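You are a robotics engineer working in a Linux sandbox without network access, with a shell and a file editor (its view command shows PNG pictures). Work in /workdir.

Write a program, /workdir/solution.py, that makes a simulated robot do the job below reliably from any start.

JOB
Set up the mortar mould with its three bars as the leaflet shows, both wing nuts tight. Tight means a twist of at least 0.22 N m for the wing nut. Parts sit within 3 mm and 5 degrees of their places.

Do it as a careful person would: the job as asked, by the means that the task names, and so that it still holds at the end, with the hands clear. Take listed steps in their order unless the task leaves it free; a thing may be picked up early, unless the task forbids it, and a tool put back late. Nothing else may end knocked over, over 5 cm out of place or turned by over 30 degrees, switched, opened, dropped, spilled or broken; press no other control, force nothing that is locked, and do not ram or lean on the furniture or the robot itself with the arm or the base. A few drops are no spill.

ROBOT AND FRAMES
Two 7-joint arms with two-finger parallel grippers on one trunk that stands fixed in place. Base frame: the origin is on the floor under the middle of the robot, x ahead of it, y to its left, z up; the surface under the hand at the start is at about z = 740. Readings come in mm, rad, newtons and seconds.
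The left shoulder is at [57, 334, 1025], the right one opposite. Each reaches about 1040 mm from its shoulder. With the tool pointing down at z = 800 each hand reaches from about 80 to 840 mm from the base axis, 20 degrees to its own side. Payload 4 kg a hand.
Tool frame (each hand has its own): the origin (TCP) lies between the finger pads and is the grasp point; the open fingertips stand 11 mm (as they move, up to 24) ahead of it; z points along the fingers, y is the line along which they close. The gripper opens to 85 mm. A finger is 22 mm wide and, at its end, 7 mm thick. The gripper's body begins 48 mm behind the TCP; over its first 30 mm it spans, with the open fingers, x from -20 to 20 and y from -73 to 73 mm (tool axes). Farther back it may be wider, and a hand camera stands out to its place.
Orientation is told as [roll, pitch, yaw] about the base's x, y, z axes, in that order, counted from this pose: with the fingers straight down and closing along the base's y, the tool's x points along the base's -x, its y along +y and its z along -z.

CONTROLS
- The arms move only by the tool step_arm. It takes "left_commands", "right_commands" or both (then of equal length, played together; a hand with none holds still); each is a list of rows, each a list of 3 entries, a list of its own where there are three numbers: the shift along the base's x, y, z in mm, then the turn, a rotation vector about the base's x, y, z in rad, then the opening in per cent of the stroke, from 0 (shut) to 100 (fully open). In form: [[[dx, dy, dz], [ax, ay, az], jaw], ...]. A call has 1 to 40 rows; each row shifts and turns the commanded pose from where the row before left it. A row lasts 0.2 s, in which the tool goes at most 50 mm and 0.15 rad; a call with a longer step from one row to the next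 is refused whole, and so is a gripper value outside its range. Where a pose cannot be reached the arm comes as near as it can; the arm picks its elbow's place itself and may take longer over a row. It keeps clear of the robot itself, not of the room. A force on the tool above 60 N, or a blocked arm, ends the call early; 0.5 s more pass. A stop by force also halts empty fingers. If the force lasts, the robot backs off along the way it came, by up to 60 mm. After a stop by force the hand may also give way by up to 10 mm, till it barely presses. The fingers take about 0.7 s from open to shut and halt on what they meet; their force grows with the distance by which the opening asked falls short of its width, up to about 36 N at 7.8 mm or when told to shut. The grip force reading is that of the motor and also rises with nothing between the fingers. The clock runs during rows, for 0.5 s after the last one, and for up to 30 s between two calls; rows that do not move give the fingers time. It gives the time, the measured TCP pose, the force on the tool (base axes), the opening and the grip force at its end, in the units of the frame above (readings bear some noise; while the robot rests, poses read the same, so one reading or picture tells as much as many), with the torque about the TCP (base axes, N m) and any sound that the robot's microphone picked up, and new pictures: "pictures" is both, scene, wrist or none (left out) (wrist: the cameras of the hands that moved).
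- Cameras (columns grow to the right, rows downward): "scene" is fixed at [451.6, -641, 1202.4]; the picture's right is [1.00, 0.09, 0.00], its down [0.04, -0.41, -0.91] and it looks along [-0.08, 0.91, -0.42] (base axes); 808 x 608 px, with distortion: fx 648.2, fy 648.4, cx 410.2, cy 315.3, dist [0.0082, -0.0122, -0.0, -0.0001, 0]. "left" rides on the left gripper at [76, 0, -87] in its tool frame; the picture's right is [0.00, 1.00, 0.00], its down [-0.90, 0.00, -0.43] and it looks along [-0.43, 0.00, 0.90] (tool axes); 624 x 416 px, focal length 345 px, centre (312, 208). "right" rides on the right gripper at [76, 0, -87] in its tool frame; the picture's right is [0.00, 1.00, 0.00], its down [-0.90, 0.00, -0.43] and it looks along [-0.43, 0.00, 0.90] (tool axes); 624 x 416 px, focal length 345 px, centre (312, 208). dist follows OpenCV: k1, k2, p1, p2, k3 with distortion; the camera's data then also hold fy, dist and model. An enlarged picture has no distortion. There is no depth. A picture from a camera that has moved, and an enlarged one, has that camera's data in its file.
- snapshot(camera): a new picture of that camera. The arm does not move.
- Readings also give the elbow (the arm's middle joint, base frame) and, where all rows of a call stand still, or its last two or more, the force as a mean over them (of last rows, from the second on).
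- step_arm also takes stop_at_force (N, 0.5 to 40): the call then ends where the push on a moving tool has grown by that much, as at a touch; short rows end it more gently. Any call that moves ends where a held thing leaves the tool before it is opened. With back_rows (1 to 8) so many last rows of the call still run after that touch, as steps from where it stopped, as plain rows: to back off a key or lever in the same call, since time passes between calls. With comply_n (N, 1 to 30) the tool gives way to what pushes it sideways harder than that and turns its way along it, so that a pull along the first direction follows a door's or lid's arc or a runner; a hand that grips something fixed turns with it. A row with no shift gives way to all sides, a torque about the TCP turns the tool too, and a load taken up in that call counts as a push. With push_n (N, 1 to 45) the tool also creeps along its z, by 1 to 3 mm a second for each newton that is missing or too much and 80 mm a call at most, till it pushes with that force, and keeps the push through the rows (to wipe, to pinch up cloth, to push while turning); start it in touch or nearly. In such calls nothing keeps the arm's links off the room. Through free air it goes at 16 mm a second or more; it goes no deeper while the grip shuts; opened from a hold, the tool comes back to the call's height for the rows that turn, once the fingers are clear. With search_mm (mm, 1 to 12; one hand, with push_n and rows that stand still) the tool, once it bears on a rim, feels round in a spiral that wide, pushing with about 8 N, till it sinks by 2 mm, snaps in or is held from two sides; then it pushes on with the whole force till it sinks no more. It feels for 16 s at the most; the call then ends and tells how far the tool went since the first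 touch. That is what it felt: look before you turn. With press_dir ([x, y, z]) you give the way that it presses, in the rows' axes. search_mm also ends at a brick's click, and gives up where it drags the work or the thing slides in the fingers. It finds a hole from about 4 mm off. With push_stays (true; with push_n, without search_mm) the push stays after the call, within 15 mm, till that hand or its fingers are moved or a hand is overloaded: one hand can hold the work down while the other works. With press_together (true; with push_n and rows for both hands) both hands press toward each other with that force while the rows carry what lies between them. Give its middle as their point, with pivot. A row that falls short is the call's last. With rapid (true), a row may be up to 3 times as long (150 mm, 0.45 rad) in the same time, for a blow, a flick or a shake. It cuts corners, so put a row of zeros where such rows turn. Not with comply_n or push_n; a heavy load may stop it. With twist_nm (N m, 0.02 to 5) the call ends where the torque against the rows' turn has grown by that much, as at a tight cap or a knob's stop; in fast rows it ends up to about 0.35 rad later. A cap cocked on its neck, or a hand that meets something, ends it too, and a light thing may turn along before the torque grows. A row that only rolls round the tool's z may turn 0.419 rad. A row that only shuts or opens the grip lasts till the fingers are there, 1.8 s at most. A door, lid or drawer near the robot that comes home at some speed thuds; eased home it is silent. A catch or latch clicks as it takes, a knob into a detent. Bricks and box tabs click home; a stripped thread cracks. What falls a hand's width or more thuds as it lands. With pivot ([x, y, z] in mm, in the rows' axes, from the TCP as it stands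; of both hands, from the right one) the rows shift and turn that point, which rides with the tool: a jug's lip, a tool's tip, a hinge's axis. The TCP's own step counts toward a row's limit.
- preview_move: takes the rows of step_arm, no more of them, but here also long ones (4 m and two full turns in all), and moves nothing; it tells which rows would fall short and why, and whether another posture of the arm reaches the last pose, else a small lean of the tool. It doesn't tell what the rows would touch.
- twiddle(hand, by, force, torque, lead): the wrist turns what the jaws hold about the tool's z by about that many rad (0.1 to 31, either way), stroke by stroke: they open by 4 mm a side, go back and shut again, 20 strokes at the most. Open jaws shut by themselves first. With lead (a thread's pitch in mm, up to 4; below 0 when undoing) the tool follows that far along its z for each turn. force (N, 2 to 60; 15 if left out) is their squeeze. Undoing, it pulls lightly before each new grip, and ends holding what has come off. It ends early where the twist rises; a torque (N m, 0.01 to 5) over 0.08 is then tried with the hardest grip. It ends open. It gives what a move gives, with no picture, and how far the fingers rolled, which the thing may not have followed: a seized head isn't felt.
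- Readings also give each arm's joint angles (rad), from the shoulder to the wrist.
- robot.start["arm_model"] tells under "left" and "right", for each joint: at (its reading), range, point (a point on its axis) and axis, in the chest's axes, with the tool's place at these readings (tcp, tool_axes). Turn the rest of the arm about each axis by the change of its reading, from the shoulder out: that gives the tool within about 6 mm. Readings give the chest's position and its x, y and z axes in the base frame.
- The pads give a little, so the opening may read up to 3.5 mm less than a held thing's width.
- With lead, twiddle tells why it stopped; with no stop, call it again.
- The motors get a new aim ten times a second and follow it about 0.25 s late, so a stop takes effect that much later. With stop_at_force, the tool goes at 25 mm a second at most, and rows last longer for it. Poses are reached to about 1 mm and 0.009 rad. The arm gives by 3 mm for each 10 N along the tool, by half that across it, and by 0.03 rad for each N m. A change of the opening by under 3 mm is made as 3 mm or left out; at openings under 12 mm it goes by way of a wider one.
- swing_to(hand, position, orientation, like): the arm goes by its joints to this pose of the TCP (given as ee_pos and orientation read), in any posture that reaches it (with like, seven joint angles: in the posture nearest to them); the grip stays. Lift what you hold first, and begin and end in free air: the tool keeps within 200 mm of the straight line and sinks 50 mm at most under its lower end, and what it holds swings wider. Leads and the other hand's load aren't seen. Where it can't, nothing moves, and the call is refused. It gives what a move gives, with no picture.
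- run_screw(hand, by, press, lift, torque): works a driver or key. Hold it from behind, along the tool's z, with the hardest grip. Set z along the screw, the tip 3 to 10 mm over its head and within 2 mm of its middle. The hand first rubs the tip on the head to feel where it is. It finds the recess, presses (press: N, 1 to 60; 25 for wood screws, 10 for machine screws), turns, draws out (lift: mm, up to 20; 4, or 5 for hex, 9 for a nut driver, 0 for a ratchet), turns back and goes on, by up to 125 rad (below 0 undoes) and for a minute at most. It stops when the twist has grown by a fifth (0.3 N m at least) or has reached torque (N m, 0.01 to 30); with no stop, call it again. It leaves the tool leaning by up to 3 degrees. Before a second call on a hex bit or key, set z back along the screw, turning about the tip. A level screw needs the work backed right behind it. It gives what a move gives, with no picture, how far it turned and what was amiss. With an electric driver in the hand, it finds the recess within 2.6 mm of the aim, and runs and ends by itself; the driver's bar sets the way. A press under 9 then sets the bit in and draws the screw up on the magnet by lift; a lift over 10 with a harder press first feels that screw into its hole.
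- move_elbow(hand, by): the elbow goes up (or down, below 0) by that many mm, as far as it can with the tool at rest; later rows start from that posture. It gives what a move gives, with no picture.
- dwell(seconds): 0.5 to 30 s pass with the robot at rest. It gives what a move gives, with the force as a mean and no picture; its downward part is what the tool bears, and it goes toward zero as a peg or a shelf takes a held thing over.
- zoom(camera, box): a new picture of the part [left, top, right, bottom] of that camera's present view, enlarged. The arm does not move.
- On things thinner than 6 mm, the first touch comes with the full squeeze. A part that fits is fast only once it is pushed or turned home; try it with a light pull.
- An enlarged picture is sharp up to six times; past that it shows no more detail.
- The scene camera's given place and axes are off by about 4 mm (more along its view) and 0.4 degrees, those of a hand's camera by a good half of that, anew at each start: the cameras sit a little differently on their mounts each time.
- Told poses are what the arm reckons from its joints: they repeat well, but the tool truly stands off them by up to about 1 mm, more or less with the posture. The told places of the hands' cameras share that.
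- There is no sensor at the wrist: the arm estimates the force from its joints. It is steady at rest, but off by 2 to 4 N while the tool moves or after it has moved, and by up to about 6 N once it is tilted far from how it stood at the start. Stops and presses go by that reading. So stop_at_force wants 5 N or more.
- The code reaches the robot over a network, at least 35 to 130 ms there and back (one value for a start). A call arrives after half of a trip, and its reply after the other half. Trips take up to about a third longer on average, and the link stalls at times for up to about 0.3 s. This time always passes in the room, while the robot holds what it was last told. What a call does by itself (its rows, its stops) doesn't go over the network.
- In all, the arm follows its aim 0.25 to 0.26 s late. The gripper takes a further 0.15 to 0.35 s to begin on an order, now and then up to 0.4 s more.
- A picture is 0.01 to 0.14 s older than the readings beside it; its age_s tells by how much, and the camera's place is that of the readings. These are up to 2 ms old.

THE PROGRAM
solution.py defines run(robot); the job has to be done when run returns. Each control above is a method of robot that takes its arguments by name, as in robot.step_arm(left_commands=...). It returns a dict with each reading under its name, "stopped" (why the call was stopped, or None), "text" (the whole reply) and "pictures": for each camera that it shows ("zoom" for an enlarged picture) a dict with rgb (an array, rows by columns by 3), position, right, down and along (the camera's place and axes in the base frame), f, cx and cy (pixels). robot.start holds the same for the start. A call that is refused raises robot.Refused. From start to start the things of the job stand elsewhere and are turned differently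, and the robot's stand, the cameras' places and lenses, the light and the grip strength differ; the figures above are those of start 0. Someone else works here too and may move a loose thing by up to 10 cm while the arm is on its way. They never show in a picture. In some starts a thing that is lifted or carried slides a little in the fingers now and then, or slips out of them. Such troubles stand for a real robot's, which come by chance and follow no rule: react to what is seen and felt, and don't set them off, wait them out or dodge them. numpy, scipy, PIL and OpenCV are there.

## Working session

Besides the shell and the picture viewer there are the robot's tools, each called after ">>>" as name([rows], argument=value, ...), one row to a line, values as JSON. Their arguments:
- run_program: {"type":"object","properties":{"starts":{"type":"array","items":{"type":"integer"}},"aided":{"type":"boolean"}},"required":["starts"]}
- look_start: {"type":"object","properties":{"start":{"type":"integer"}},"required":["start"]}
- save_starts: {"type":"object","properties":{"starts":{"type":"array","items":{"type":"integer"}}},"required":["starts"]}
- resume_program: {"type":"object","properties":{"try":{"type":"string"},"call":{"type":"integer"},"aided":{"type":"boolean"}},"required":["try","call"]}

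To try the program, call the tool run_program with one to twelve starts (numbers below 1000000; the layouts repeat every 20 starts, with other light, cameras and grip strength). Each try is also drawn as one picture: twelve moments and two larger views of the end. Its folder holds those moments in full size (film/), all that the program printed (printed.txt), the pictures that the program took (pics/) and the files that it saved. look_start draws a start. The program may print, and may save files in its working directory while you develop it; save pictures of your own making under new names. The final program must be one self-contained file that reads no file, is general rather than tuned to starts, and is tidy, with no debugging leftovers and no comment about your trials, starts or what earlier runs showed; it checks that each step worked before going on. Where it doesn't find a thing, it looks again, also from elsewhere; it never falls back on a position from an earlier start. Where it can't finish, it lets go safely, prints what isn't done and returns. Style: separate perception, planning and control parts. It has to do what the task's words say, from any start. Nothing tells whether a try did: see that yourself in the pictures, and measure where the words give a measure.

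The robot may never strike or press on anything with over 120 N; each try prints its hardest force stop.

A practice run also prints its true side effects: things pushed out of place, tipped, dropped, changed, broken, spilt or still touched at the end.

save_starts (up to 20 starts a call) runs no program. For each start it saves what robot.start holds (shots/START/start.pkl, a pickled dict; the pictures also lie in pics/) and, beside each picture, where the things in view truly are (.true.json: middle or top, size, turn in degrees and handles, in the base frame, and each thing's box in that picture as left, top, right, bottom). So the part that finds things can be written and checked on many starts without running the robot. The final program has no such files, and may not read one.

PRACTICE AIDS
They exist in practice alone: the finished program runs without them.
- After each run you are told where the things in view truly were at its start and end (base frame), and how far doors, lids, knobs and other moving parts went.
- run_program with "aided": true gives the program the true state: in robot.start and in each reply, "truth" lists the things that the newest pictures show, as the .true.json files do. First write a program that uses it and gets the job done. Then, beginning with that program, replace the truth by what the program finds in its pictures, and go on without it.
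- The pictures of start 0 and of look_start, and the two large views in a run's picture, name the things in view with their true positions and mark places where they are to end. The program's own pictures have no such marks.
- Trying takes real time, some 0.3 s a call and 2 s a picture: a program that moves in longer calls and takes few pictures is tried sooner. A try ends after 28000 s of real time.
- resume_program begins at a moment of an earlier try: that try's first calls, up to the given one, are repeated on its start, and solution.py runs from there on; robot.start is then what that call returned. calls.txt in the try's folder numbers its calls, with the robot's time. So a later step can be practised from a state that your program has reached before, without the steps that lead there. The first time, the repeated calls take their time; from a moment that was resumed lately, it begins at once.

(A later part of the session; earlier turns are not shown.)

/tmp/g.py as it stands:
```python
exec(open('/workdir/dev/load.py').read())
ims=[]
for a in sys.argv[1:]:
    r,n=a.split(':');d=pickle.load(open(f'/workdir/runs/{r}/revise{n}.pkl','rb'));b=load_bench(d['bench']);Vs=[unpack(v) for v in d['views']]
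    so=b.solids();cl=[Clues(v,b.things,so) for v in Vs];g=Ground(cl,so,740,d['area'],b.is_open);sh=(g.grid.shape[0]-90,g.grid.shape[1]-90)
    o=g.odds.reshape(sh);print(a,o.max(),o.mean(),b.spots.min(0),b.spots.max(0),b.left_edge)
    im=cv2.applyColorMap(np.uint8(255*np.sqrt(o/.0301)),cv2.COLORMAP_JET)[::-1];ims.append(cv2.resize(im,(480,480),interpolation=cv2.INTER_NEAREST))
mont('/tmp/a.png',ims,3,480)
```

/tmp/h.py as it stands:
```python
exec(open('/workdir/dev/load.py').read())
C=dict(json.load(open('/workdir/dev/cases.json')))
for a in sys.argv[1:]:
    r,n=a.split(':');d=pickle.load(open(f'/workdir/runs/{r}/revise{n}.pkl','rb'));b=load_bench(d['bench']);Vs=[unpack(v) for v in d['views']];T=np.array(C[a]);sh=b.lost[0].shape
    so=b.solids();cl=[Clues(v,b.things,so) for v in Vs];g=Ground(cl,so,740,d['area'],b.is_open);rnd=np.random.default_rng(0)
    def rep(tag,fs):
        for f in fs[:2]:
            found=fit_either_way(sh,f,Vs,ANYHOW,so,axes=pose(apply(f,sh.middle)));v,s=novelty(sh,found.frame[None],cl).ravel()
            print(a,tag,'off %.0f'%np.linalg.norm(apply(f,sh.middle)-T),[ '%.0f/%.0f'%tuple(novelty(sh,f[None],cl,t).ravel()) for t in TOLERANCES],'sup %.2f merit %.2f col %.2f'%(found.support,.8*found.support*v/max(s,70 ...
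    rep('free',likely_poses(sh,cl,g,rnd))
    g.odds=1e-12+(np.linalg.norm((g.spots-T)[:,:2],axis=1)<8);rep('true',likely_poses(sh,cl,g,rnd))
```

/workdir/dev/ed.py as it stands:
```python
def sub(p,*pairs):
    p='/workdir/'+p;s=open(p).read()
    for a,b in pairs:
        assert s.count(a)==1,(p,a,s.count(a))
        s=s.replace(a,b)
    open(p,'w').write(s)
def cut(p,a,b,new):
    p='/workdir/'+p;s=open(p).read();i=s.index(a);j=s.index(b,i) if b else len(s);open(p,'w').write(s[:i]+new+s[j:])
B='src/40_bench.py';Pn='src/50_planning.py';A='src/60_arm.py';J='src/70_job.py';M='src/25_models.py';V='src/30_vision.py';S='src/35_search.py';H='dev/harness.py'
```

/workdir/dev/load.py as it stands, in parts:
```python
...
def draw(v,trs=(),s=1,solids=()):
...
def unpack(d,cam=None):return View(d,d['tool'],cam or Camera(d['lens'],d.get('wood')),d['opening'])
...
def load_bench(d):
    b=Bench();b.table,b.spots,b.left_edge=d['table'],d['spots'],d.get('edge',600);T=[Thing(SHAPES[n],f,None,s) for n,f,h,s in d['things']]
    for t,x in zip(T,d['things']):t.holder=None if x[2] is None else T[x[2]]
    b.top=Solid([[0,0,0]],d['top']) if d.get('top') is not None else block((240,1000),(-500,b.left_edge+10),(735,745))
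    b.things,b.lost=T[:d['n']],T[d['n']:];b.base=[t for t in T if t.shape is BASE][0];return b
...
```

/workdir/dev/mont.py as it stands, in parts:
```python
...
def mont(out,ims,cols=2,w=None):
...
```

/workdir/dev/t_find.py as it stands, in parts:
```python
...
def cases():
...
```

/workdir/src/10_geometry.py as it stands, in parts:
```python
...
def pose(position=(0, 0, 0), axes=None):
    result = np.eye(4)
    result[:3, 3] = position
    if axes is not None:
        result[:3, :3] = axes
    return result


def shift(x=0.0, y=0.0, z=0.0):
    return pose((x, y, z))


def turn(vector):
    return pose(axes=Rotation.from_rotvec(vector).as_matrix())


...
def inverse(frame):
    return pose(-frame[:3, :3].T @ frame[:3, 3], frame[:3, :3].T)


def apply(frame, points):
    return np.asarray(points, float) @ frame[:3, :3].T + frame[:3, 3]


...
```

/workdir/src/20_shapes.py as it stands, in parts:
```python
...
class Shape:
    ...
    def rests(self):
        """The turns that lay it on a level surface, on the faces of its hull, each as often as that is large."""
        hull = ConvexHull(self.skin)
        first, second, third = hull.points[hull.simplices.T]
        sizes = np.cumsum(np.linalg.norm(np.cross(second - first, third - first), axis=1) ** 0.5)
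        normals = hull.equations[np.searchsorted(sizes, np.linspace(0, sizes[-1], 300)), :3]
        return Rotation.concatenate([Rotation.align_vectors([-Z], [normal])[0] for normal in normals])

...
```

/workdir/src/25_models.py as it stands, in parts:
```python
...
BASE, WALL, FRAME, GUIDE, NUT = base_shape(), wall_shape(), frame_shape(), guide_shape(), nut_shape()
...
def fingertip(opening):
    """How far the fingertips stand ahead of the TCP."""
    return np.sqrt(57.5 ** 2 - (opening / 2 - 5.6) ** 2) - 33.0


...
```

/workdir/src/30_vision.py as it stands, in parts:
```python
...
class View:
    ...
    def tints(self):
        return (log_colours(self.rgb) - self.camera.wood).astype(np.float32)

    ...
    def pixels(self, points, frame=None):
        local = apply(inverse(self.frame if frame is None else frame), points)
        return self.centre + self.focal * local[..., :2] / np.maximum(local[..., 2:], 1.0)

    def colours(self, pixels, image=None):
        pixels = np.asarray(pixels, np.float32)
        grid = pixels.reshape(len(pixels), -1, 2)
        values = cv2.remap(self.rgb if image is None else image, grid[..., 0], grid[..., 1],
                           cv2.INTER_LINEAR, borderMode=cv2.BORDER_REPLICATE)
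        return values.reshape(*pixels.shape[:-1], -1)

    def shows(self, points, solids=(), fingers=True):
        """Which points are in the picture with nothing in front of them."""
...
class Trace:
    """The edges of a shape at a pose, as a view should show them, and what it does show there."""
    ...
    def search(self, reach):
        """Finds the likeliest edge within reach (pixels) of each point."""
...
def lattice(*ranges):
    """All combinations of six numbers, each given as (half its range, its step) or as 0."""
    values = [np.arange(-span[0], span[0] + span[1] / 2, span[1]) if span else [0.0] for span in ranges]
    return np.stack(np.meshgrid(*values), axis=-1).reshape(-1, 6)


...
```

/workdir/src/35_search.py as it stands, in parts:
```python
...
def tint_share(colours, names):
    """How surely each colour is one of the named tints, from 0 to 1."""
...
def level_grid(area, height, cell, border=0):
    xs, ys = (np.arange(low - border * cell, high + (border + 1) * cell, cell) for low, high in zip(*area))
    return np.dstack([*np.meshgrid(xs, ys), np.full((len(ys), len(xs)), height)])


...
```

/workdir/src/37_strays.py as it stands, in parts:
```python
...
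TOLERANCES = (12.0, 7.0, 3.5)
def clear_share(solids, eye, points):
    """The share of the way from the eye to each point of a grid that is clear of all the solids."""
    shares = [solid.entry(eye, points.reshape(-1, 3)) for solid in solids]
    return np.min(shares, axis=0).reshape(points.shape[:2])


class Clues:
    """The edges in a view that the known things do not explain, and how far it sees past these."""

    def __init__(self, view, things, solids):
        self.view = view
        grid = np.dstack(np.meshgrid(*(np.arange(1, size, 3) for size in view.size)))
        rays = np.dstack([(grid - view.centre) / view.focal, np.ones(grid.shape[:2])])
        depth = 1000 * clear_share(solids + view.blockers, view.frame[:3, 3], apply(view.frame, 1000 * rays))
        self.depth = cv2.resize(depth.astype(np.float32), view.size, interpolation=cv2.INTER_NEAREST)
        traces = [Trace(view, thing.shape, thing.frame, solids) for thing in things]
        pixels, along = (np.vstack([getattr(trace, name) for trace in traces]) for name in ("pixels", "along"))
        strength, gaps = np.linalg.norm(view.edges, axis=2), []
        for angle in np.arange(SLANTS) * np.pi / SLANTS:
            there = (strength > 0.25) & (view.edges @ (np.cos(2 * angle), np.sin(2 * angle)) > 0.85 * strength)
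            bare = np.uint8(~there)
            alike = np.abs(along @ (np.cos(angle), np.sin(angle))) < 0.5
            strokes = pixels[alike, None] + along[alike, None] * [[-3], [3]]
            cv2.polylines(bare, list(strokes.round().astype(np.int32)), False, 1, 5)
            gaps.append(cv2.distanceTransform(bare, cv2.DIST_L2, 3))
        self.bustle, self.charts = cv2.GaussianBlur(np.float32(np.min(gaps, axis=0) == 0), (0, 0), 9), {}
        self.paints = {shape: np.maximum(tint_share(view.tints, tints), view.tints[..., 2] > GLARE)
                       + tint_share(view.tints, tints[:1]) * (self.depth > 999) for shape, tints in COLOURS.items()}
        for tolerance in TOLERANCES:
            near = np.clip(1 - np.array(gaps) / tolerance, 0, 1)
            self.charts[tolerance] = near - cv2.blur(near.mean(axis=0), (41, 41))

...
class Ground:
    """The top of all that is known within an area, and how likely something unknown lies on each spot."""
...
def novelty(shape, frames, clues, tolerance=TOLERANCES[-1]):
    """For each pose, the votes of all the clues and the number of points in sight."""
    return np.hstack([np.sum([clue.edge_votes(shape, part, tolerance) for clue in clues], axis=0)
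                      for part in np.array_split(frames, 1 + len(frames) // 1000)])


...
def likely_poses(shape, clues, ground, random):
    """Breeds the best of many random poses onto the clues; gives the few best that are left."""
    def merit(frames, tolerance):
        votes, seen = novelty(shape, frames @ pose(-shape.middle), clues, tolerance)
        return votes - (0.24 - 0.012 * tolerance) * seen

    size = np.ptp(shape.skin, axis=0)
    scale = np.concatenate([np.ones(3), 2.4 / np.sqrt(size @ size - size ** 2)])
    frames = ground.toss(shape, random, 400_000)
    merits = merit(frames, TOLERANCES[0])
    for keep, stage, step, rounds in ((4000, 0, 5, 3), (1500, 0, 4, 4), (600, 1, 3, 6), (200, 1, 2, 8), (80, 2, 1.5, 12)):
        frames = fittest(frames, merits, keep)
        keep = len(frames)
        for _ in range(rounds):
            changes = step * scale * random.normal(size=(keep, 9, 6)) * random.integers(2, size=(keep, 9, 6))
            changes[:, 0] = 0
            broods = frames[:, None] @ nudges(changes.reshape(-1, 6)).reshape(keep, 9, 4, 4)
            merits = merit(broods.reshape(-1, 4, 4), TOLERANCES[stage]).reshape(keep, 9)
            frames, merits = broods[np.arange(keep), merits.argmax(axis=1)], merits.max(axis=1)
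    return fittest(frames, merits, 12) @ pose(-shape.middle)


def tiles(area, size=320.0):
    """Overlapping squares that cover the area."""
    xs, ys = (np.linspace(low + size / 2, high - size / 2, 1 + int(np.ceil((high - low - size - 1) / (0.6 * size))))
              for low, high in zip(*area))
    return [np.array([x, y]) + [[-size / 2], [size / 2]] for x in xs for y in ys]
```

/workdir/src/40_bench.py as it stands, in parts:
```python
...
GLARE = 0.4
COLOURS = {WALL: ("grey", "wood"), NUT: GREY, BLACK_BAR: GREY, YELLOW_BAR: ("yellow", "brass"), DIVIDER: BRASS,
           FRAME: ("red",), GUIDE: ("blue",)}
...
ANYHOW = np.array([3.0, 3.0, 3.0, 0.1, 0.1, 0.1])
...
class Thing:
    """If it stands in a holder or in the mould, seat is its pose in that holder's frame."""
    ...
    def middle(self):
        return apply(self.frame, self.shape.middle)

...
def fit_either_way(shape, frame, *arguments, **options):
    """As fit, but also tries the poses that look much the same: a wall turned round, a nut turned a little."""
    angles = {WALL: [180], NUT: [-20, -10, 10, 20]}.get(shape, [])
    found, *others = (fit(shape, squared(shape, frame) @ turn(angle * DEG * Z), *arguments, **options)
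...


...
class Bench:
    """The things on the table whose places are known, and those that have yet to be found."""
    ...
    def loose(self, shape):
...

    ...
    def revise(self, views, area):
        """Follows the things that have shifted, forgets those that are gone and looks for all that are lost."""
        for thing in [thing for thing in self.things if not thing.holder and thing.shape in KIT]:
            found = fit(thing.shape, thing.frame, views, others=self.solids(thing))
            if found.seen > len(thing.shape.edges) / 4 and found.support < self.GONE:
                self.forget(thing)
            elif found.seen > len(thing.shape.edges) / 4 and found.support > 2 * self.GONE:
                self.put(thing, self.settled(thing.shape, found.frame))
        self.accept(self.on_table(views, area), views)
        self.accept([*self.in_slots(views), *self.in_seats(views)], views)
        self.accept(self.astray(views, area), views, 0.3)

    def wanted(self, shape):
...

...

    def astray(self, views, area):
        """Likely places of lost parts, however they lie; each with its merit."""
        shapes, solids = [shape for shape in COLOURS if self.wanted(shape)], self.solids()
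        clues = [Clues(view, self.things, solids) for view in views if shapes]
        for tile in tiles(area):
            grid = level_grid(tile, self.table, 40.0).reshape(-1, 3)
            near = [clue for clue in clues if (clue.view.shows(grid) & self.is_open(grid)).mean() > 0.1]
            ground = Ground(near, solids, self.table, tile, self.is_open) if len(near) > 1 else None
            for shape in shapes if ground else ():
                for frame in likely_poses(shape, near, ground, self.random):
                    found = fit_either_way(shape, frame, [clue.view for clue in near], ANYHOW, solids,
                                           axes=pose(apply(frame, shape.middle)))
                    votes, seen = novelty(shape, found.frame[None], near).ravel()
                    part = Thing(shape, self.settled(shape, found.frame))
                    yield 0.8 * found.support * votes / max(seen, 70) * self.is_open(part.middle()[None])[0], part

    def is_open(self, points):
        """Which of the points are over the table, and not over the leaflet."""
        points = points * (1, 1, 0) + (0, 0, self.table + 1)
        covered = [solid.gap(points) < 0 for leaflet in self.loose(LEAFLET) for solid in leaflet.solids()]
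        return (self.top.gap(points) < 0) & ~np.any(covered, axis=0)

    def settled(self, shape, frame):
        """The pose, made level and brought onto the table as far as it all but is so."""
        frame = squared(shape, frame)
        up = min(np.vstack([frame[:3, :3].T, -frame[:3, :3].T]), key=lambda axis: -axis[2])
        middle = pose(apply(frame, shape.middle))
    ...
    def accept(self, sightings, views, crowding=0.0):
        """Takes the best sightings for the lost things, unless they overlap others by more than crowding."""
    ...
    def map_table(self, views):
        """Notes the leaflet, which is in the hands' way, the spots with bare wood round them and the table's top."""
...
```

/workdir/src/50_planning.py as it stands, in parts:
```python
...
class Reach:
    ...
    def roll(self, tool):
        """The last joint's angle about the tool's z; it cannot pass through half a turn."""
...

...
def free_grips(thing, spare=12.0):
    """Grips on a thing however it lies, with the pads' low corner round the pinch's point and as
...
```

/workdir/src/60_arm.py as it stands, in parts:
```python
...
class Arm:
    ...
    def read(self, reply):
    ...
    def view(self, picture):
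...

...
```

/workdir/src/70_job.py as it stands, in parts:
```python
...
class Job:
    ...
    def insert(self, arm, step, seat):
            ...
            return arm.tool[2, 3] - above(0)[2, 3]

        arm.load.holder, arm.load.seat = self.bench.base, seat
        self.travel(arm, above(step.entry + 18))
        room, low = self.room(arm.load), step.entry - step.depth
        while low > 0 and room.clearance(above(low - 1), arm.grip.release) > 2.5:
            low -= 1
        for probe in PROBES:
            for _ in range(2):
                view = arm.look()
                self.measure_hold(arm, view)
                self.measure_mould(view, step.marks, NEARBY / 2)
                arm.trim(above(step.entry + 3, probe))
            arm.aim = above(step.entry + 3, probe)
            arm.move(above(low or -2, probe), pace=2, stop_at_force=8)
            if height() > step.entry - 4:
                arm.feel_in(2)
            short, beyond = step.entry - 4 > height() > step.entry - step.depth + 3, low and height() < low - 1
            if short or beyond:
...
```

```bash
cat /tmp/bash_jobs.1000/4c043242d582/std*; cd /workdir; awk '$2=="wing_nut" && $3=="OK" && $7<0.3' /tmp/f.txt | head -20; awk '$9>0.23' /tmp/f.txt | awk '$9>$7-0.05' | head -20
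```

```text
real	18m11.662s
user	35m10.314s
sys	0m24.167s
027_start16:10 wall BAD err -1.0 true 0.00 false 0.19 off 7 z 778 t 8
028_start16:10 wall BAD err 186.9 true 0.48 false 0.49 off 0 z 834 t 10
029_start18:3 divider BAD err 11.9 true 0.00 false 0.44 off 138 z 744 t 9
029_start19:10 divider BAD err 5.0 true 0.57 false 0.24 off 25 z 744 t 9
029_start19:15 bar_guide BAD err 5.8 true 0.17 false 0.66 off 43 z 749 t 8
029_start2:19 wing_nut BAD err -1.0 true 0.00 false 0.11 off 122 z 759 t 9
029_start2:5 wall BAD err 324.9 true 0.00 false 0.26 off 18 z 760 t 0
divider n50 lowtrue 0.34 meantrue 0.55 highfalse 0.64 t9
bar_guide n13 lowtrue 0.38 meantrue 0.67 highfalse 0.66 t8
yellow_bar n6 lowtrue 0.31 meantrue 0.39 highfalse 0.45 t14
wing_nut n81 lowtrue 0.29 meantrue 0.40 highfalse 0.64 t10
black_bar n18 lowtrue 0.30 meantrue 0.40 highfalse 0.45 t11
wall n55 lowtrue 0.29 meantrue 0.50 highfalse 0.49 t9
hopper_frame n4 lowtrue 0.65 meantrue 0.72 highfalse 0.36 t10
029_start19:31 wing_nut OK err 0.9 true 0.29 false 0.17 off 92 z 750 t 9
027_start19:7 wall BAD err 372.2 true 0.00 false 0.32 off 429 z 834 t 10
028_start12:2 divider OK err 0.7 true 0.42 false 0.43 off 58 z 778 t 9
028_start12:20 black_bar OK err 0.6 true 0.36 false 0.40 off 1 z 788 t 0
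028_start12:21 black_bar OK err 1.7 true 0.47 false 0.43 off 105 z 747 t 12
028_start12:22 yellow_bar OK err 3.2 true 0.31 false 0.43 off 18 z 747 t 22
028_start14:21 black_bar OK err 2.0 true 0.33 false 0.40 off 1 z 788 t 0
028_start14:22 black_bar OK err 1.8 true 0.34 false 0.39 off 47 z 747 t 13
028_start14:23 black_bar OK err 0.7 true 0.40 false 0.41 off 23 z 747 t 13
028_start14:5 divider OK err 2.2 true 0.43 false 0.41 off 9 z 766 t 0
028_start14:6 divider OK err 2.2 true 0.49 false 0.53 off 19 z 796 t 9
028_start16:10 wall BAD err 186.9 true 0.48 false 0.49 off 0 z 834 t 10
029_start16:17 black_bar OK err 1.3 true 0.41 false 0.45 off 64 z 788 t 12
029_start16:18 yellow_bar OK err 0.4 true 0.37 false 0.45 off 1 z 804 t 11
029_start16:3 divider BAD err 202.5 true 0.00 false 0.64 off 188 z 766 t 9
029_start18:11 wing_nut OK err 2.0 true 0.37 false 0.34 off 27 z 750 t 10
029_start18:3 divider BAD err 11.9 true 0.00 false 0.44 off 138 z 744 t 9
029_start18:5 divider OK err 0.9 true 0.46 false 0.46 off 37 z 812 t 16
029_start18:7 divider OK err 2.3 true 0.36 false 0.44 off 5 z 762 t 9
029_start19:15 bar_guide BAD err 5.8 true 0.17 false 0.66 off 43 z 749 t 8
029_start19:26 wing_nut OK err 1.0 true 0.31 false 0.31 off 74 z 747 t 9
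```

```bash
cd /workdir && grep -n "^def draw" -A8 dev/load.py; grep -n "^def mont" -A6 dev/load.py; cat > /tmp/v.py <<'E'
exec(open('/workdir/dev/load.py').read())
C=dict(json.load(open('/workdir/dev/cases.json')));ims=[]
for a in sys.argv[1:]:
    r,n=a.split(':');d=pickle.load(open(f'/workdir/runs/{r}/revise{n}.pkl','rb'));b=load_bench(d['bench']);Vs=[unpack(v) for v in d['views']];l=b.lost[0]
    b.revise(Vs,d['area']);print(a,l in b.things,l.middle().round(),C.get(a))
    for v in Vs[:3]:
        im=v.rgb.astype(np.uint8)[:,:,::-1].copy()
        if l in b.things:
            for p in Trace(v,l.shape,l.frame).pixels:cv2.circle(im,tuple(p.round().astype(int)),1,(0,255,0),-1)
        if a in C:cv2.circle(im,tuple(v.pixels(np.array([C[a]]))[0].round().astype(int)),5,(255,0,255),2)
        ims.append(im)
mont('/tmp/a.png',ims,3,500)
E
python3 /tmp/v.py 028_start16:10 027_start16:10 029_start18:3 029_start19:15 027_start19:7
```

```text
6:def draw(v,trs=(),s=1,solids=()):
7-    im=cv2.resize(v.rgb.astype(np.uint8)[:,:,::-1],None,fx=s,fy=s,interpolation=cv2.INTER_CUBIC)
8-    for so in solids:
9-        c=so.corners; loc=apply(inverse(v.frame),c)
10-        if (loc[:,2]<3).any():continue
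11-        h=cv2.convexHull(np.round((v.pixels(c)+.5)*s).astype(np.int32));cv2.polylines(im,[h],True,(255,255,0),1)
12-    for t in trs:
13-        for p,q,w in zip(t.pixels,t.targets,t.weights):
14-            c=(0,255,0) if w>0 and np.linalg.norm(p-q)<1 else (0,0,255)
028_start16:10 True [ 283. -112.  812.] [417.0, -241.0, 834.0]
027_start16:10 False [508. 257. 876.] [501.0, 254.0, 778.0]
029_start18:3 True [373. -23. 746.] [384.0, -20.0, 744.0]
029_start19:15 True [537. 329. 752.] [542.0, 329.0, 749.0]
027_start19:7 True [382. 599. 750.] [540.0, 272.0, 834.0]
```

View /tmp/a.png

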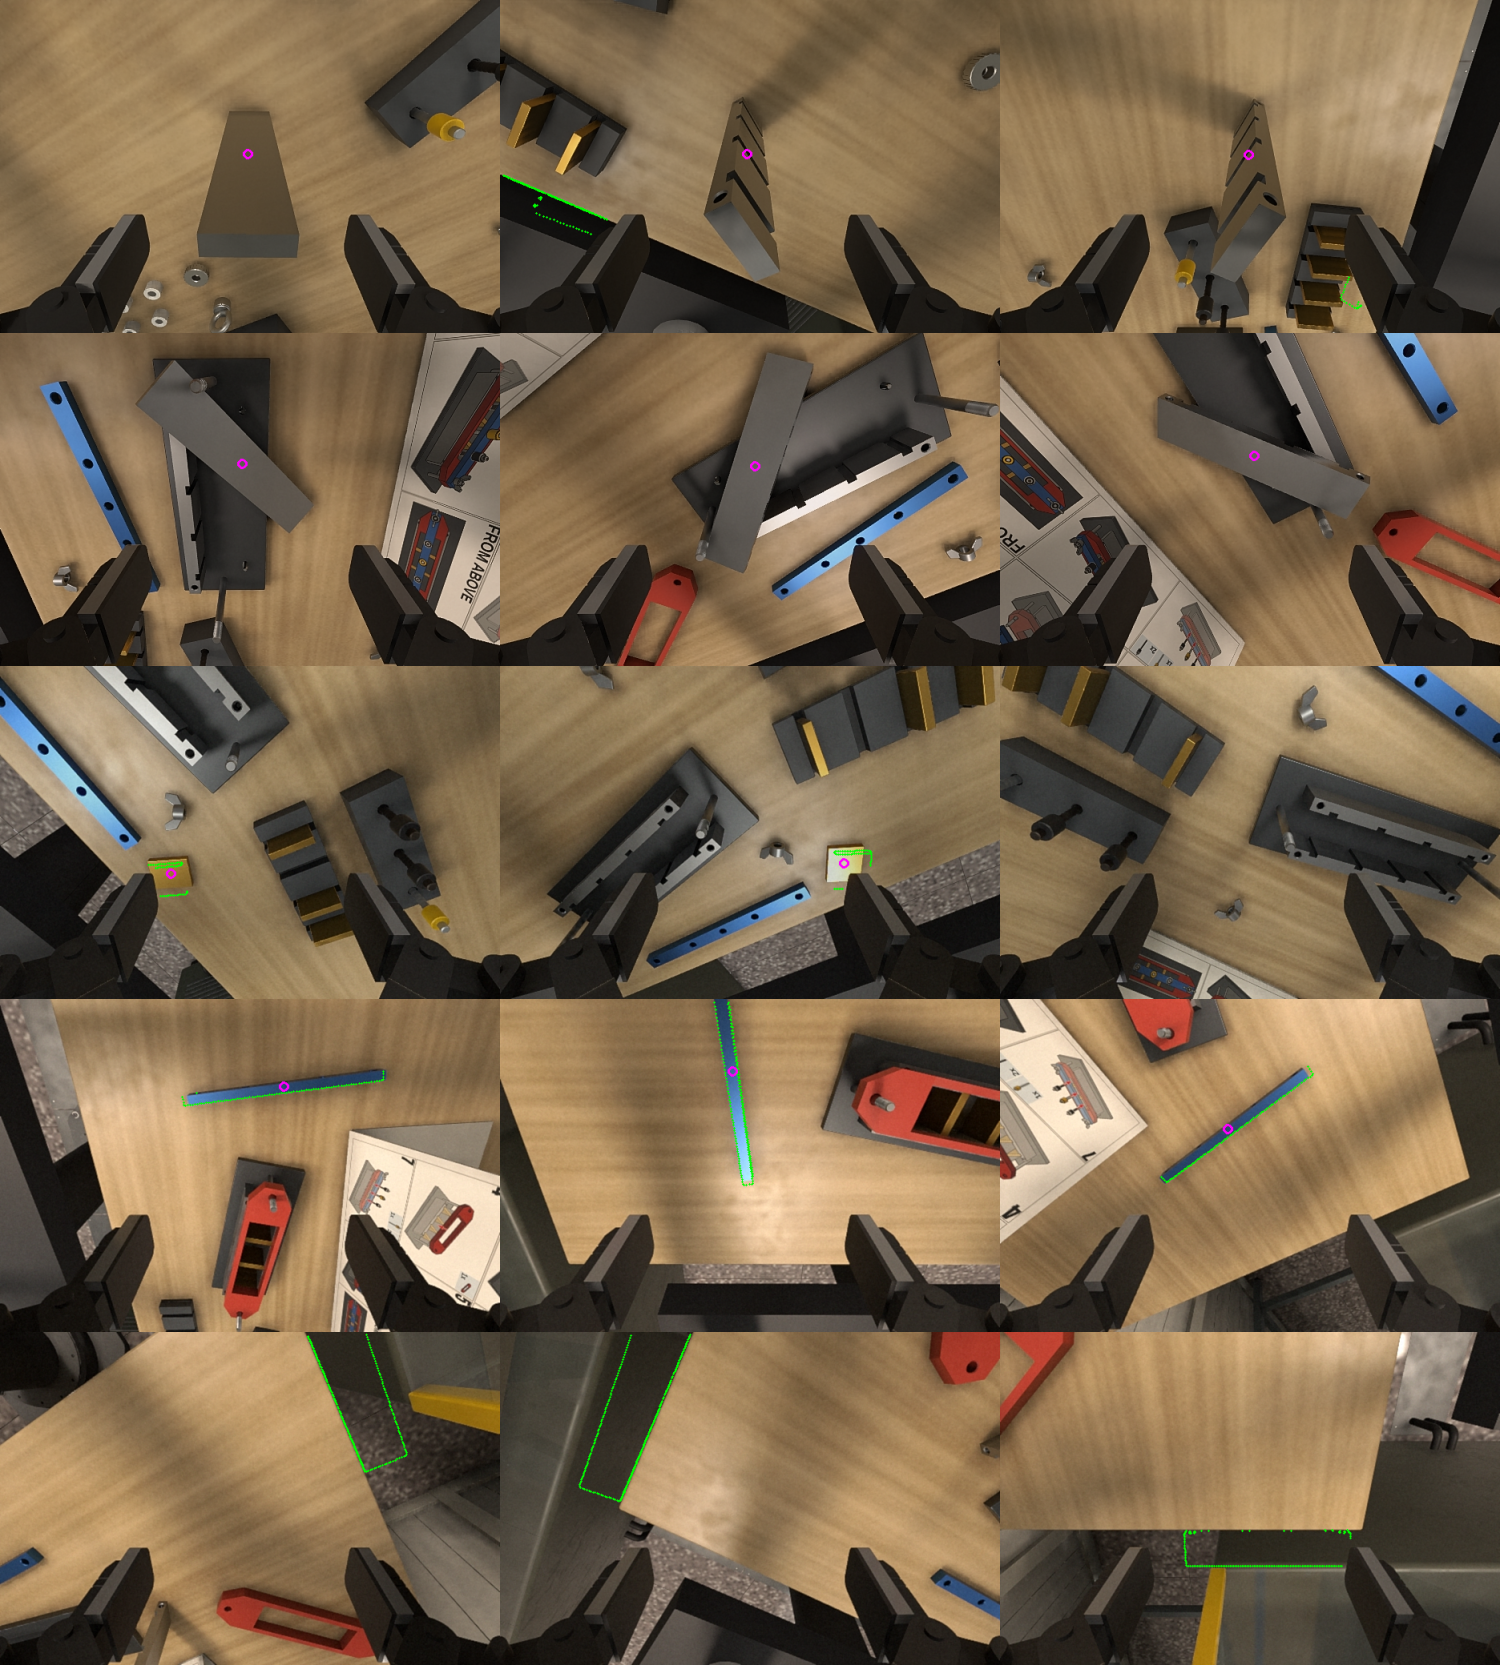

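```bash
cd /workdir && python3 - <<'E'
exec(open('dev/ed.py').read())
R='src/37_strays.py'
cut(R,'class Clues:','        traces = [Trace','''class Clues:
    """The edges and colours in a view that the known things do not explain, and how far it sees past these."""

    def __init__(self, view, things, solids, top):
        self.view = view
        grid = np.dstack(np.meshgrid(*(np.arange(1, size, 3) for size in view.size)))
        ends = apply(view.frame, 1000 * np.dstack([(grid - view.centre) / view.focal, np.ones(grid.shape[:2])]))
        self.depth, to_table = (cv2.resize(np.float32(1000 * clear_share(bodies, view.frame[:3, 3], ends)), view.size,
                                           interpolation=cv2.INTER_NEAREST) for bodies in (solids + view.blockers, [top]))
        bare, beyond = (self.depth > 999) & (to_table < 999), (self.depth > 999) & (to_table > 999)
        self.paints = {shape: np.maximum(tint_share(view.tints, tints), view.tints[..., 2] > GLARE) * (1 - 0.7 * beyond)
                       + tint_share(view.tints, tints[:1]) * bare for shape, tints in COLOURS.items()}
''')
sub(R,('''        self.paints = {shape: np.maximum(tint_share(view.tints, tints), view.tints[..., 2] > GLARE)
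                       + tint_share(view.tints, tints[:1]) * (self.depth > 999) for shape, tints in COLOURS.items()}
''',''),
('''            bare = np.uint8(~there)
''','''            plain = np.uint8(~there)
'''),('cv2.polylines(bare,','cv2.polylines(plain,'),('cv2.distanceTransform(bare,','cv2.distanceTransform(plain,'),
('''    merits = merit(frames, TOLERANCES[0])
''','''    tolerances = np.roll(TOLERANCES, 0) if size.max() > int(os.environ.get('SM',0)) else TOLERANCES[1:] + TOLERANCES[-1:]
    merits = merit(frames, tolerances[0])
'''),('TOLERANCES[stage])','tolerances[stage])'))
cut(B,'    def astray(self','    def is_open','''    def astray(self, views, area):
        """Likely places of lost parts, however they lie; each with its merit."""
        shapes, solids = [shape for shape in COLOURS if self.wanted(shape)], self.solids()
        clues = [Clues(view, self.things, solids, self.top) for view in views if shapes]
        for tile in tiles(area):
            grid = level_grid(tile, self.table, 40.0).reshape(-1, 3)
            near = [clue for clue in clues if (clue.view.shows(grid) & self.is_open(grid)).mean() > 0.1]
            ground = Ground(near, solids, self.table, tile, self.is_open) if len(near) > 1 else None
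            for shape in shapes if ground else ():
                for frame in likely_poses(shape, near, ground, self.random):
                    found = self.fit_fallen(shape, frame, [clue.view for clue in near], solids)
                    votes, seen = novelty(shape, found.frame[None], near).ravel()
                    part = Thing(shape, self.settled(shape, found.frame))
                    yield 0.8 * found.support * votes / max(seen, 70) * self.is_open(part.middle()[None])[0], part

    def fit_fallen(self, shape, frame, views, solids):
        """Fits a part as resting on the bare table, unless it is clearly propped up by something."""
        free = fit_either_way(shape, frame, views, ANYHOW, solids, axes=pose(apply(frame, shape.middle)))
        middle = pose(apply(free.frame, shape.middle))
        down = min(shape.rests.inv().apply(-Z) @ free.frame[:3, :3].T, key=lambda normal: normal[2])
        frame = middle @ turn(np.cross(Z, down)) @ inverse(middle) @ free.frame
        frame = shift(z=self.table - apply(frame, shape.skin)[:, 2].min()) @ frame
        rested = fit_either_way(shape, frame, views, others=solids, trials=lattice((6, 1.5), (6, 1.5), 0, 0, 0, 0))
        return rested if rested.support > free.support - 0.06 else free

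''')
E
sed -i 's/Clues(v,b.things,so)/Clues(v,b.things,so,b.top)/' /tmp/h.py /tmp/g.py
echo "027_start16:10 028_start16:10 029_start18:3 029_start19:10 029_start19:15 029_start2:19 027_start19:7 029_start19:31 029_start5:4 029_start2:8 029_start3:4 029_start19:27 029_start18:11 029_start19:26 028_start12:22 028_start12:2" > /tmp/hard
dev/find_all $(cat /tmp/hard) >/dev/null; cat /tmp/f.txt; SM=45 dev/find_all $(grep wing_nut /tmp/f.txt | cut -d' ' -f1) > /dev/null; cat /tmp/f.txt
```

```text
027_start16:10 wall BAD err -1.0 true 0.00 false 0.19 off 7 z 778 t 11
027_start19:7 wall BAD err -1.0 true 0.00 false 0.19 off 429 z 834 t 11
028_start12:2 divider OK err 0.7 true 0.42 false 0.43 off 58 z 778 t 9
028_start12:22 yellow_bar OK err 0.8 true 0.32 false 0.42 off 18 z 747 t 21
028_start16:10 wall OK err 0.6 true 0.48 false 0.11 off 0 z 834 t 11
029_start18:11 wing_nut OK err 2.0 true 0.37 false 0.34 off 27 z 750 t 12
029_start18:3 divider OK err 0.9 true 0.58 false 0.44 off 138 z 744 t 9
029_start19:10 divider OK err 1.8 true 0.63 false 0.20 off 25 z 744 t 8
029_start19:15 bar_guide BAD err 5.8 true 0.17 false 0.66 off 43 z 749 t 9
029_start19:26 wing_nut OK err 1.0 true 0.31 false 0.31 off 74 z 747 t 11
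029_start19:27 wing_nut OK err 0.8 true 0.30 false 0.25 off 34 z 747 t 12
029_start19:31 wing_nut OK err 1.0 true 0.29 false 0.17 off 92 z 750 t 11
029_start2:19 wing_nut BAD err -1.0 true 0.00 false 0.09 off 122 z 759 t 11
029_start2:8 divider OK err 1.2 true 0.63 false 0.46 off 144 z 760 t 9
029_start3:4 divider OK err 0.6 true 0.38 false 0.13 off 1 z 775 t 9
029_start5:4 wing_nut OK err 1.2 true 0.33 false 0.12 off 34 z 747 t 12
029_start18:11 wing_nut OK err 2.0 true 0.37 false 0.30 off 27 z 750 t 12
029_start19:26 wing_nut OK err 1.0 true 0.31 false 0.29 off 74 z 747 t 12
029_start19:27 wing_nut OK err 0.8 true 0.30 false 0.21 off 34 z 747 t 13
029_start19:31 wing_nut OK err 1.0 true 0.29 false 0.18 off 92 z 750 t 12
029_start2:19 wing_nut OK err 1.5 true 0.25 false 0.10 off 122 z 759 t 12
029_start5:4 wing_nut OK err 1.2 true 0.33 false 0.12 off 34 z 747 t 12awk: cmd. line:1: (FILENAME=/tmp/f.txt FNR=16) fatal: division by zero attempted
```

```bash
cd /workdir && python3 - <<'E'
exec(open('dev/ed.py').read())
R='src/37_strays.py'
sub(R,('''    tolerances = np.roll(TOLERANCES, 0) if size.max() > int(os.environ.get('SM',0)) else TOLERANCES[1:] + TOLERANCES[-1:]
''','''    tolerances = TOLERANCES if shape is not NUT else TOLERANCES[1:] + TOLERANCES[-1:]
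'''))
E
python3 /tmp/h.py 027_start16:10 029_start19:15; python3 - <<'E'
exec(open('/workdir/dev/load.py').read())
d=pickle.load(open(f'/workdir/runs/029_start19/revise15.pkl','rb'));b=load_bench(d['bench']);Vs=[unpack(v) for v in d['views']];l=b.lost[0]
print([t for t in d['truth'] if 'guide' in t['name']])
b.revise(Vs,d['area']);print(l.frame.round(2))
ims=[]
for v in Vs:
    im=draw(v,[Trace(v,GUIDE,l.frame).search(2)],3);p=(3*v.pixels(l.middle()[None])[0]).astype(int);ims.append(cv2.getRectSubPix(im,(800,700),(float(p[0]),float(p[1]))))
cv2.imwrite('/tmp/a.png',np.hstack(ims[::2]))
E
```

```text
027_start16:10 free off 2 ['71/147', '85/147', '91/147'] sup 0.90 merit 0.48 col 1.00
027_start16:10 free off 165 ['58/101', '66/101', '71/101'] sup 0.42 merit 0.23 col 1.00
027_start16:10 true off 1 ['91/172', '109/172', '120/172'] sup 0.90 merit 0.48 col 1.00
027_start16:10 true off 2 ['87/170', '104/170', '112/170'] sup 0.90 merit 0.48 col 1.00
029_start19:15 free off 2 ['115/161', '148/161', '172/161'] sup 0.93 merit 0.75 col 1.00
029_start19:15 free off 16 ['93/158', '122/158', '145/158'] sup 0.86 merit 0.60 col 1.00
029_start19:15 true off 4 ['114/161', '147/161', '173/161'] sup 0.93 merit 0.75 col 1.00
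029_start19:15 true off 7 ['82/163', '107/163', '119/163'] sup 0.59 merit 0.23 col 1.00
[{'name': 'blue bar guide', 'centre': [542.0, 329.0, 749.0], 'size': [244.0, 18.0, 12.0], 'yaw': 7.0, 'tilt': 90, 'foot_top_z': [740.0, 758.0]}]
[[  0.99  -0.    -0.12 537.84]
 [  0.12   0.     0.99 322.78]
 [ -0.    -1.     0.   752.09]
 [  0.     0.     0.     1.  ]]
```

View /tmp/a.png

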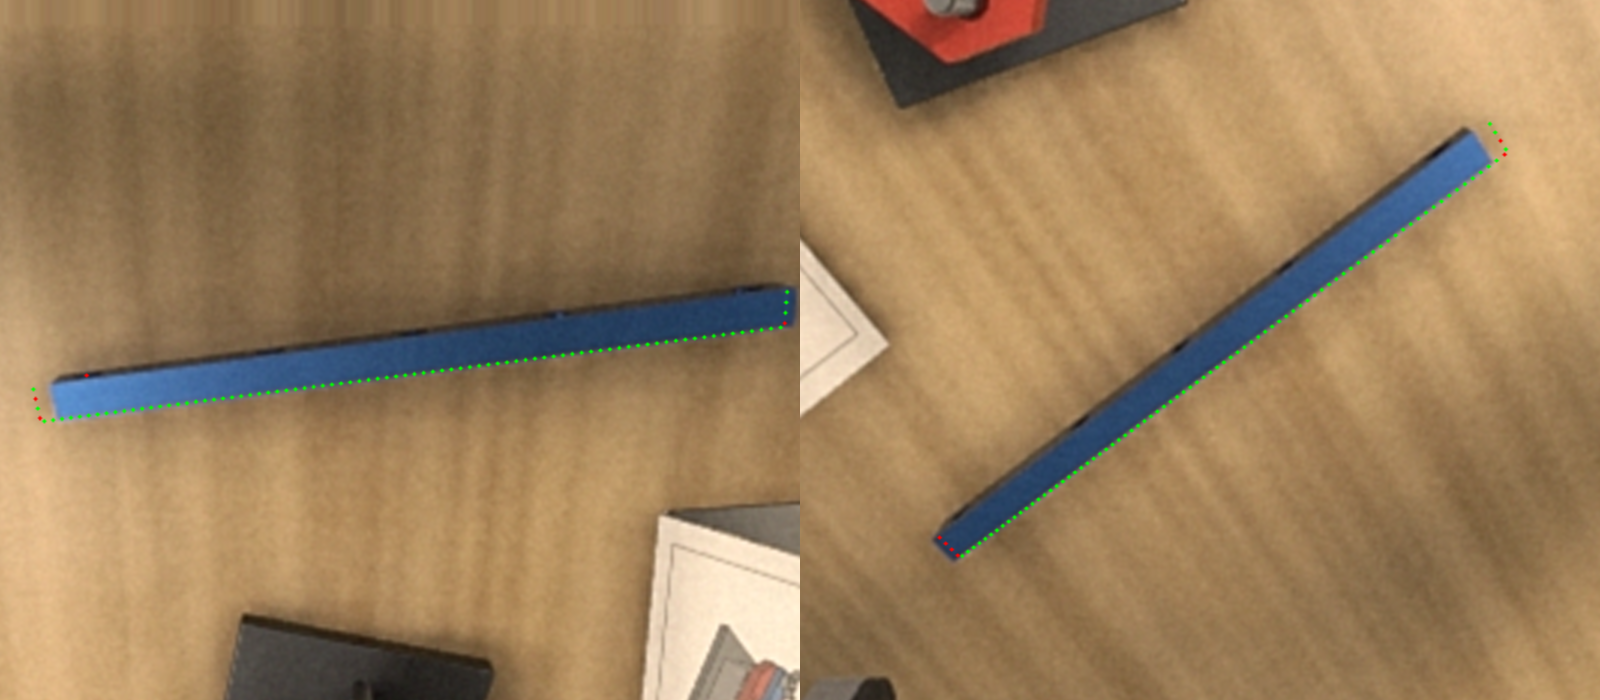

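```bash
cd /workdir && python3 - <<'E'
exec(open('dev/ed.py').read())
sub(B,('''        self.accept(self.astray(views, area), views, 0.3)
''','''        for _ in range(2):
            self.accept(self.astray(views, area), views, 0.3)
'''))
E
cat runs/02[89]_start*/printed.txt | grep -o "Setback with.*" | sed 's/Setback with [^:]*: //; s/the \(left\|right\) /the /; s/[0-9]\+/N/g' | cut -c1-90 | sort | uniq -c | sort -rn | head -30; cat /tmp/ctx.py; cat lg
```

```text
     23 the arm stopped: the divider slipped out.
     21 the arm stopped: the wing nut slipped out.
     17 the wing nut is not where it was.
     16 the fingers missed the wing nut.
     16 the arm stopped: the wall slipped out.
     12 the arm stopped: the black bar slipped out.
     11 the hand met something on its way down to the wall.
     10 the arm stopped: the bar guide slipped out.
     10 the arm stopped: out of reach.
      9 the divider cannot be gripped where it lies.
      4 the arm stopped: stopped in row N (right hand): the held thing left the tool; the commande
      3 the mould is not where it was.
      3 the fingers missed the divider.
      3 the arm stopped: the yellow bar slipped out.
      3 the arm stopped: the hopper frame slipped out.
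      3 the arm cannot go that way with the wing nut.
      2 the wall is not where it was.
      2 the black bar is not in its place.
      2 the arm stopped: stopped in row N (left hand): the held thing left the tool; the commanded
      1 the wall is not in its place.
      1 the hand met something on its way down to the wing nut.
      1 the hand met something on its way down to the bar guide.
      1 the fingers missed the wall.
      1 the divider is not where it was.
      1 the arm stopped: stopped in row N (left hand): the arm was blocked; the commanded pose is 
      1 the arm stopped: stopped in row N (left hand): the arm was blocked (upper arm on something
      1 the arm stopped: stopped in row N (left hand): the arm was blocked (hand on something outs
      1 the arm cannot go that way with the bar guide.
      1 no hand can bring the wing nut to its place.
import sys,re
pat=sys.argv[1]
for r in sys.argv[2:]:
    L=open(f'/workdir/runs/{r}/log.txt').read().split('\n');last={}
    for i,l in enumerate(L):
        l=re.sub(' +',' ',l)
        if ' accept ' in l and '[' in l:last['a']=l.split('accept')[1].split('| rej')[0]
        if 'set down' in l:last['a']='SET'+l.split('set down')[1]
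        if 'PICK' in l:last['p']=l
        if ' plan ' in l and 'none' not in l and ('plan' not in L[i-1] or 'none' in L[i-1]) and not last.get('chain'):last['p']=l;last['chain']=1
        if ' plan ' not in l:last['chain']=0
        if '#' in l:last['f']=l
        if 'PRINT' in l and re.search(pat,l):print(r[4:],l.split()[0],l.split(':')[-1][:28],'|',last.get('a'),'|',last.get('p','').split('s ',2)[-1],'|',' '.join(last['f'].split()[2:8]))
#!/bin/bash
d=${1:-$(ls -d /workdir/runs/* | tail -1)}
sed -e 's/stopped in row \([0-9]*\) ([a-z]* hand): the force on the tool changed by as much as was asked; the commanded pose now lies on the row.s line, as far along as the tool got/TOUCH@\1/' -e 's/np.float..//g' -e 's/  */ /g' $d/log.txt | grep -v '! step_arm TOUCH' | cut -c1-${W:-330}
```

```bash
cd /workdir && python3 /tmp/ctx.py 'missed the wing' $(ls runs | grep '^029') | cut -c1-260; echo; python3 /tmp/ctx.py 'out of reach|blocked' $(ls runs | grep '^029') | cut -c1-260; grep -h "blocked" runs/029*/printed.txt | cut -c1-250
```

```text
start16 467  the fingers missed the wing |  wing nut 0.33 [699.6 -58.9 748.4 | -90.0 -0.0 -99.0]  | wing nut right 2.03 grip[0.0 16.0 29.3 | 180.0 40.0 90.0] 7 | #149 follow wing nut sup 0.65
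start16 621  the fingers missed the wing |  wing nut 0.32 [738.4 -62.3 748.4 | 90.0 0.0 79.8]  | wing nut right 2.54 grip[0.0 18.2 15.9 | -0.0 -60.0 90.0] 1 | #196 follow wing nut sup 0.61
start18 445  the fingers missed the wing |  bar guide 0.38 [506.0 173.1 807.6 | -0.0 0.1 101.8]  | wing nut right 2.05 grip[0.0 17.5 26.3 | -180.0 -50.0 -90.0] 8 | #123 follow wing nut sup 0.77
start19 878  the fingers missed the wing | SET wing nut [420.0 -379.4 748.4 | 90.0 0.0 0.0] | wing nut right 2.01 grip[0.0 17.5 26.3 | 180.0 -50.0 -90.0] 66 | #201 follow wing nut sup 0.46
start2 561  the fingers missed the wing |  wing nut 0.28 [288.4 -103.6 754.0 | 125.5 -0.0 114.0]  | wing nut right 2.10 grip[0.0 21.0 8.5 | -0.0 -69.5 90.0] 7 | #163 follow wing nut sup 0.58
start2 694  the fingers missed the wing | SET wing nut [360.0 240.0 740.0 | 0.0 0.0 150.0] | wing nut right 2.10 grip[-0.0 20.8 8.2 | 0.0 -68.8 90.0] 7 | #209 follow wing nut sup 0.63
start2 748  the fingers missed the wing |  wing nut 0.32 [564.4 -308.6 754.1 | 125.7 0.0 38.8]  | wing nut right 2.42 grip[0.0 20.9 8.4 | 0.0 -69.3 90.0] 12 | #229 follow wing nut sup 0.38
start2 1047  the fingers missed the wing |  wing nut 0.31 [772.2 628.1 748.4 | 90.0 -0.0 -179.4]  | wing nut left 4.58 grip[0.0 17.5 12.7 | 0.0 50.0 -90.0] 6 | #269 follow wing nut sup 0.55
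start2 1101  the fingers missed the wing |  wing nut 0.25 [780.8 629.5 748.4 | 90.0 0.0 179.6]  | wing nut left 4.92 grip[0.0 16.8 11.1 | 0.0 -45.0 90.0] 42 | #279 follow wing nut sup 0.34
start5 638  the fingers missed the wing |  wing nut 0.24 [414.8 -28.3 754.6 | 127.7 0.0 -49.1]  | wing nut right 2.40 grip[0.0 15.7 19.5 | 90.0 -90.0 0.0] 25 | #193 follow wing nut sup 0.46

start16 440  out of reach. |  bar guide 0.59 [358.2 201.9 752.0 | -180.0 -0.0 -77.9]  | wing nut right 2.01 grip[-0.0 16.0 29.3 | -180.0 40.0 90.0] 2 | #139 follow wing nut sup 0.61
start2 399  out of reach. | SET divider [390.0 -330.0 740.0 | 0.0 0.0 90.0] | divider left 2.10 grip[0.0 7.2 53.8 | 180.0 20.0 90.0] 1 | #96 follow_load divider sup 0.92 n87
start2 1104  the arm was blocked; the co |  wing nut 0.25 [780.8 629.5 748.4 | 90.0 0.0 179.6]  | wing nut left 4.92 grip[0.0 16.8 11.1 | 0.0 -45.0 90.0] 42 | #279 follow wing nut sup 0.34
Setback with a wing nut on its stud: the left arm stopped: stopped in row 4 (left hand): the arm was blocked; the commanded pose is now the measured one.
```

```bash
cd /workdir && cat > /tmp/n.py <<'E'
exec(open('/workdir/dev/load.py').read())
for name,f in (('lying',LYING_NUT),('tilted',turn(123*DEG*X))):
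    f=shift(z=-apply(f,NUT.skin)[:,2].min())@f;t=Thing(NUT,f)
    print(name,'wing edge',apply(f,[(18.1,0,8.4),(19.8,0,20.3)])[:,1:].round(1).tolist())
    for g in free_grips(t):
        tool=f@g.hold
        if tool[0,1]>0.9 and g.width>30:
            c=apply(tool,[(x,0,fingertip(g.width)) for x in (-11,11)]);print('  w',g.width,'lean %.0f'%(np.arctan2(tool[1,2],-tool[2,2])/DEG),'corners',c[:,1:].round(1).tolist(),'cost %.2f'%g.cost)
E
python3 /tmp/n.py
```

```text
lying wing edge [[2.2, 8.4], [-9.7, 8.4]]
  w 39.6 lean 0 corners [[-19.9, 1.4], [2.1, 1.4]] cost 0.50
  w 39.6 lean -15 corners [[-23.7, 7.1], [-2.5, 1.4]] cost 0.50
  w 39.6 lean 15 corners [[-15.3, 1.4], [5.9, 7.1]] cost 0.50
  w 39.6 lean -30 corners [[-26.2, 12.4], [-7.2, 1.4]] cost 0.50
  w 39.6 lean 30 corners [[-10.6, 1.4], [8.4, 12.4]] cost 0.50
  w 39.6 lean -40 corners [[-25.1, 15.5], [-8.2, 1.4]] cost 0.50
  w 39.6 lean 40 corners [[-9.6, 1.4], [7.3, 15.5]] cost 0.50
  w 39.6 lean -45 corners [[-24.4, 17.0], [-8.8, 1.4]] cost 0.50
  w 39.6 lean 45 corners [[-9.0, 1.4], [6.6, 17.0]] cost 0.50
  w 39.6 lean -50 corners [[-23.6, 18.3], [-9.5, 1.4]] cost 0.50
  w 39.6 lean 50 corners [[-8.3, 1.4], [5.8, 18.3]] cost 0.50
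  w 39.6 lean -58 corners [[-22.3, 20.1], [-10.7, 1.4]] cost 0.50
  w 39.6 lean 58 corners [[-7.1, 1.4], [4.5, 20.1]] cost 0.50
tilted wing edge [[-7.0, 8.7], [-17.0, 2.3]]
  w 39.6 lean -0 corners [[-27.4, 1.4], [-5.4, 1.4]] cost 0.79
  w 39.6 lean -15 corners [[-29.7, 7.1], [-8.4, 1.4]] cost 1.14
  w 39.6 lean 15 corners [[-24.3, 1.4], [-3.0, 7.1]] cost 1.14
  w 39.6 lean -30 corners [[-30.4, 12.4], [-11.3, 1.4]] cost 1.23
  w 39.6 lean 30 corners [[-21.4, 1.4], [-2.3, 12.4]] cost 1.23
```

```bash
cd /workdir && cat > /tmp/leaf.py <<'E'
exec(open('/workdir/dev/load.py').read())
seen={}
for f in sorted(_g.glob('/workdir/runs/0[123][0-9]_*/revise*.pkl'))[::-1]:
    k=int(f.split('start')[1].split('/')[0])
    if k in seen or not f.endswith(('revise0.pkl','revise1.pkl')):continue
    try:d=pickle.load(open(f,'rb'))
    except Exception:continue
    if len(d['views'])!=10 or d['bench']['n']>1:continue
    Vs=[unpack(v) for v in d['views']];b=Bench();b.map_table(Vs);L=b.loose(LEAFLET)[0].frame
    u,w=np.meshgrid(np.arange(-215,215,.5),np.arange(310,-5,-.5));P3=apply(L,np.dstack([u,w*.5,w*.866]))
    acc=np.zeros((*u.shape,3));best=np.zeros(u.shape)
    for v in Vs:
        s=v.shows(P3.reshape(-1,3)).reshape(u.shape);e=v.frame[:3,3]-P3;r=np.linalg.norm(e,axis=2);q=s*np.maximum(e@(L[:3,:3]@[0,-.866,.5]),0)/r**3
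        c=v.colours(v.pixels(P3));m=q>best;acc[m]=c[m];best=np.maximum(best,q)
    im=acc[:,:,::-1].astype(np.uint8).copy();cv2.putText(im,str(k),(5,40),0,1.4,(0,255,0),3);seen[k]=im
print(sorted(seen));pickle.dump(seen,open('/tmp/leaf.pkl','wb'))
mont('/tmp/a.png',[seen[k] for k in sorted(seen)][:4],2,760)
E
python3 /tmp/leaf.py; ls shots | wc -l; ls shots/0 shots/0/pics 2>/dev/null
```

```text
[0, 1, 2, 3, 4, 5, 6, 7, 8, 9, 10, 11, 12, 13, 14, 15, 16, 18, 19]
20
shots/0:
pics
start.pkl

shots/0/pics:
000_left.json
000_left.png
000_left.true.json
000_right.json
000_right.png
000_right.true.json
000_scene.json
000_scene.png
000_scene.true.json
```

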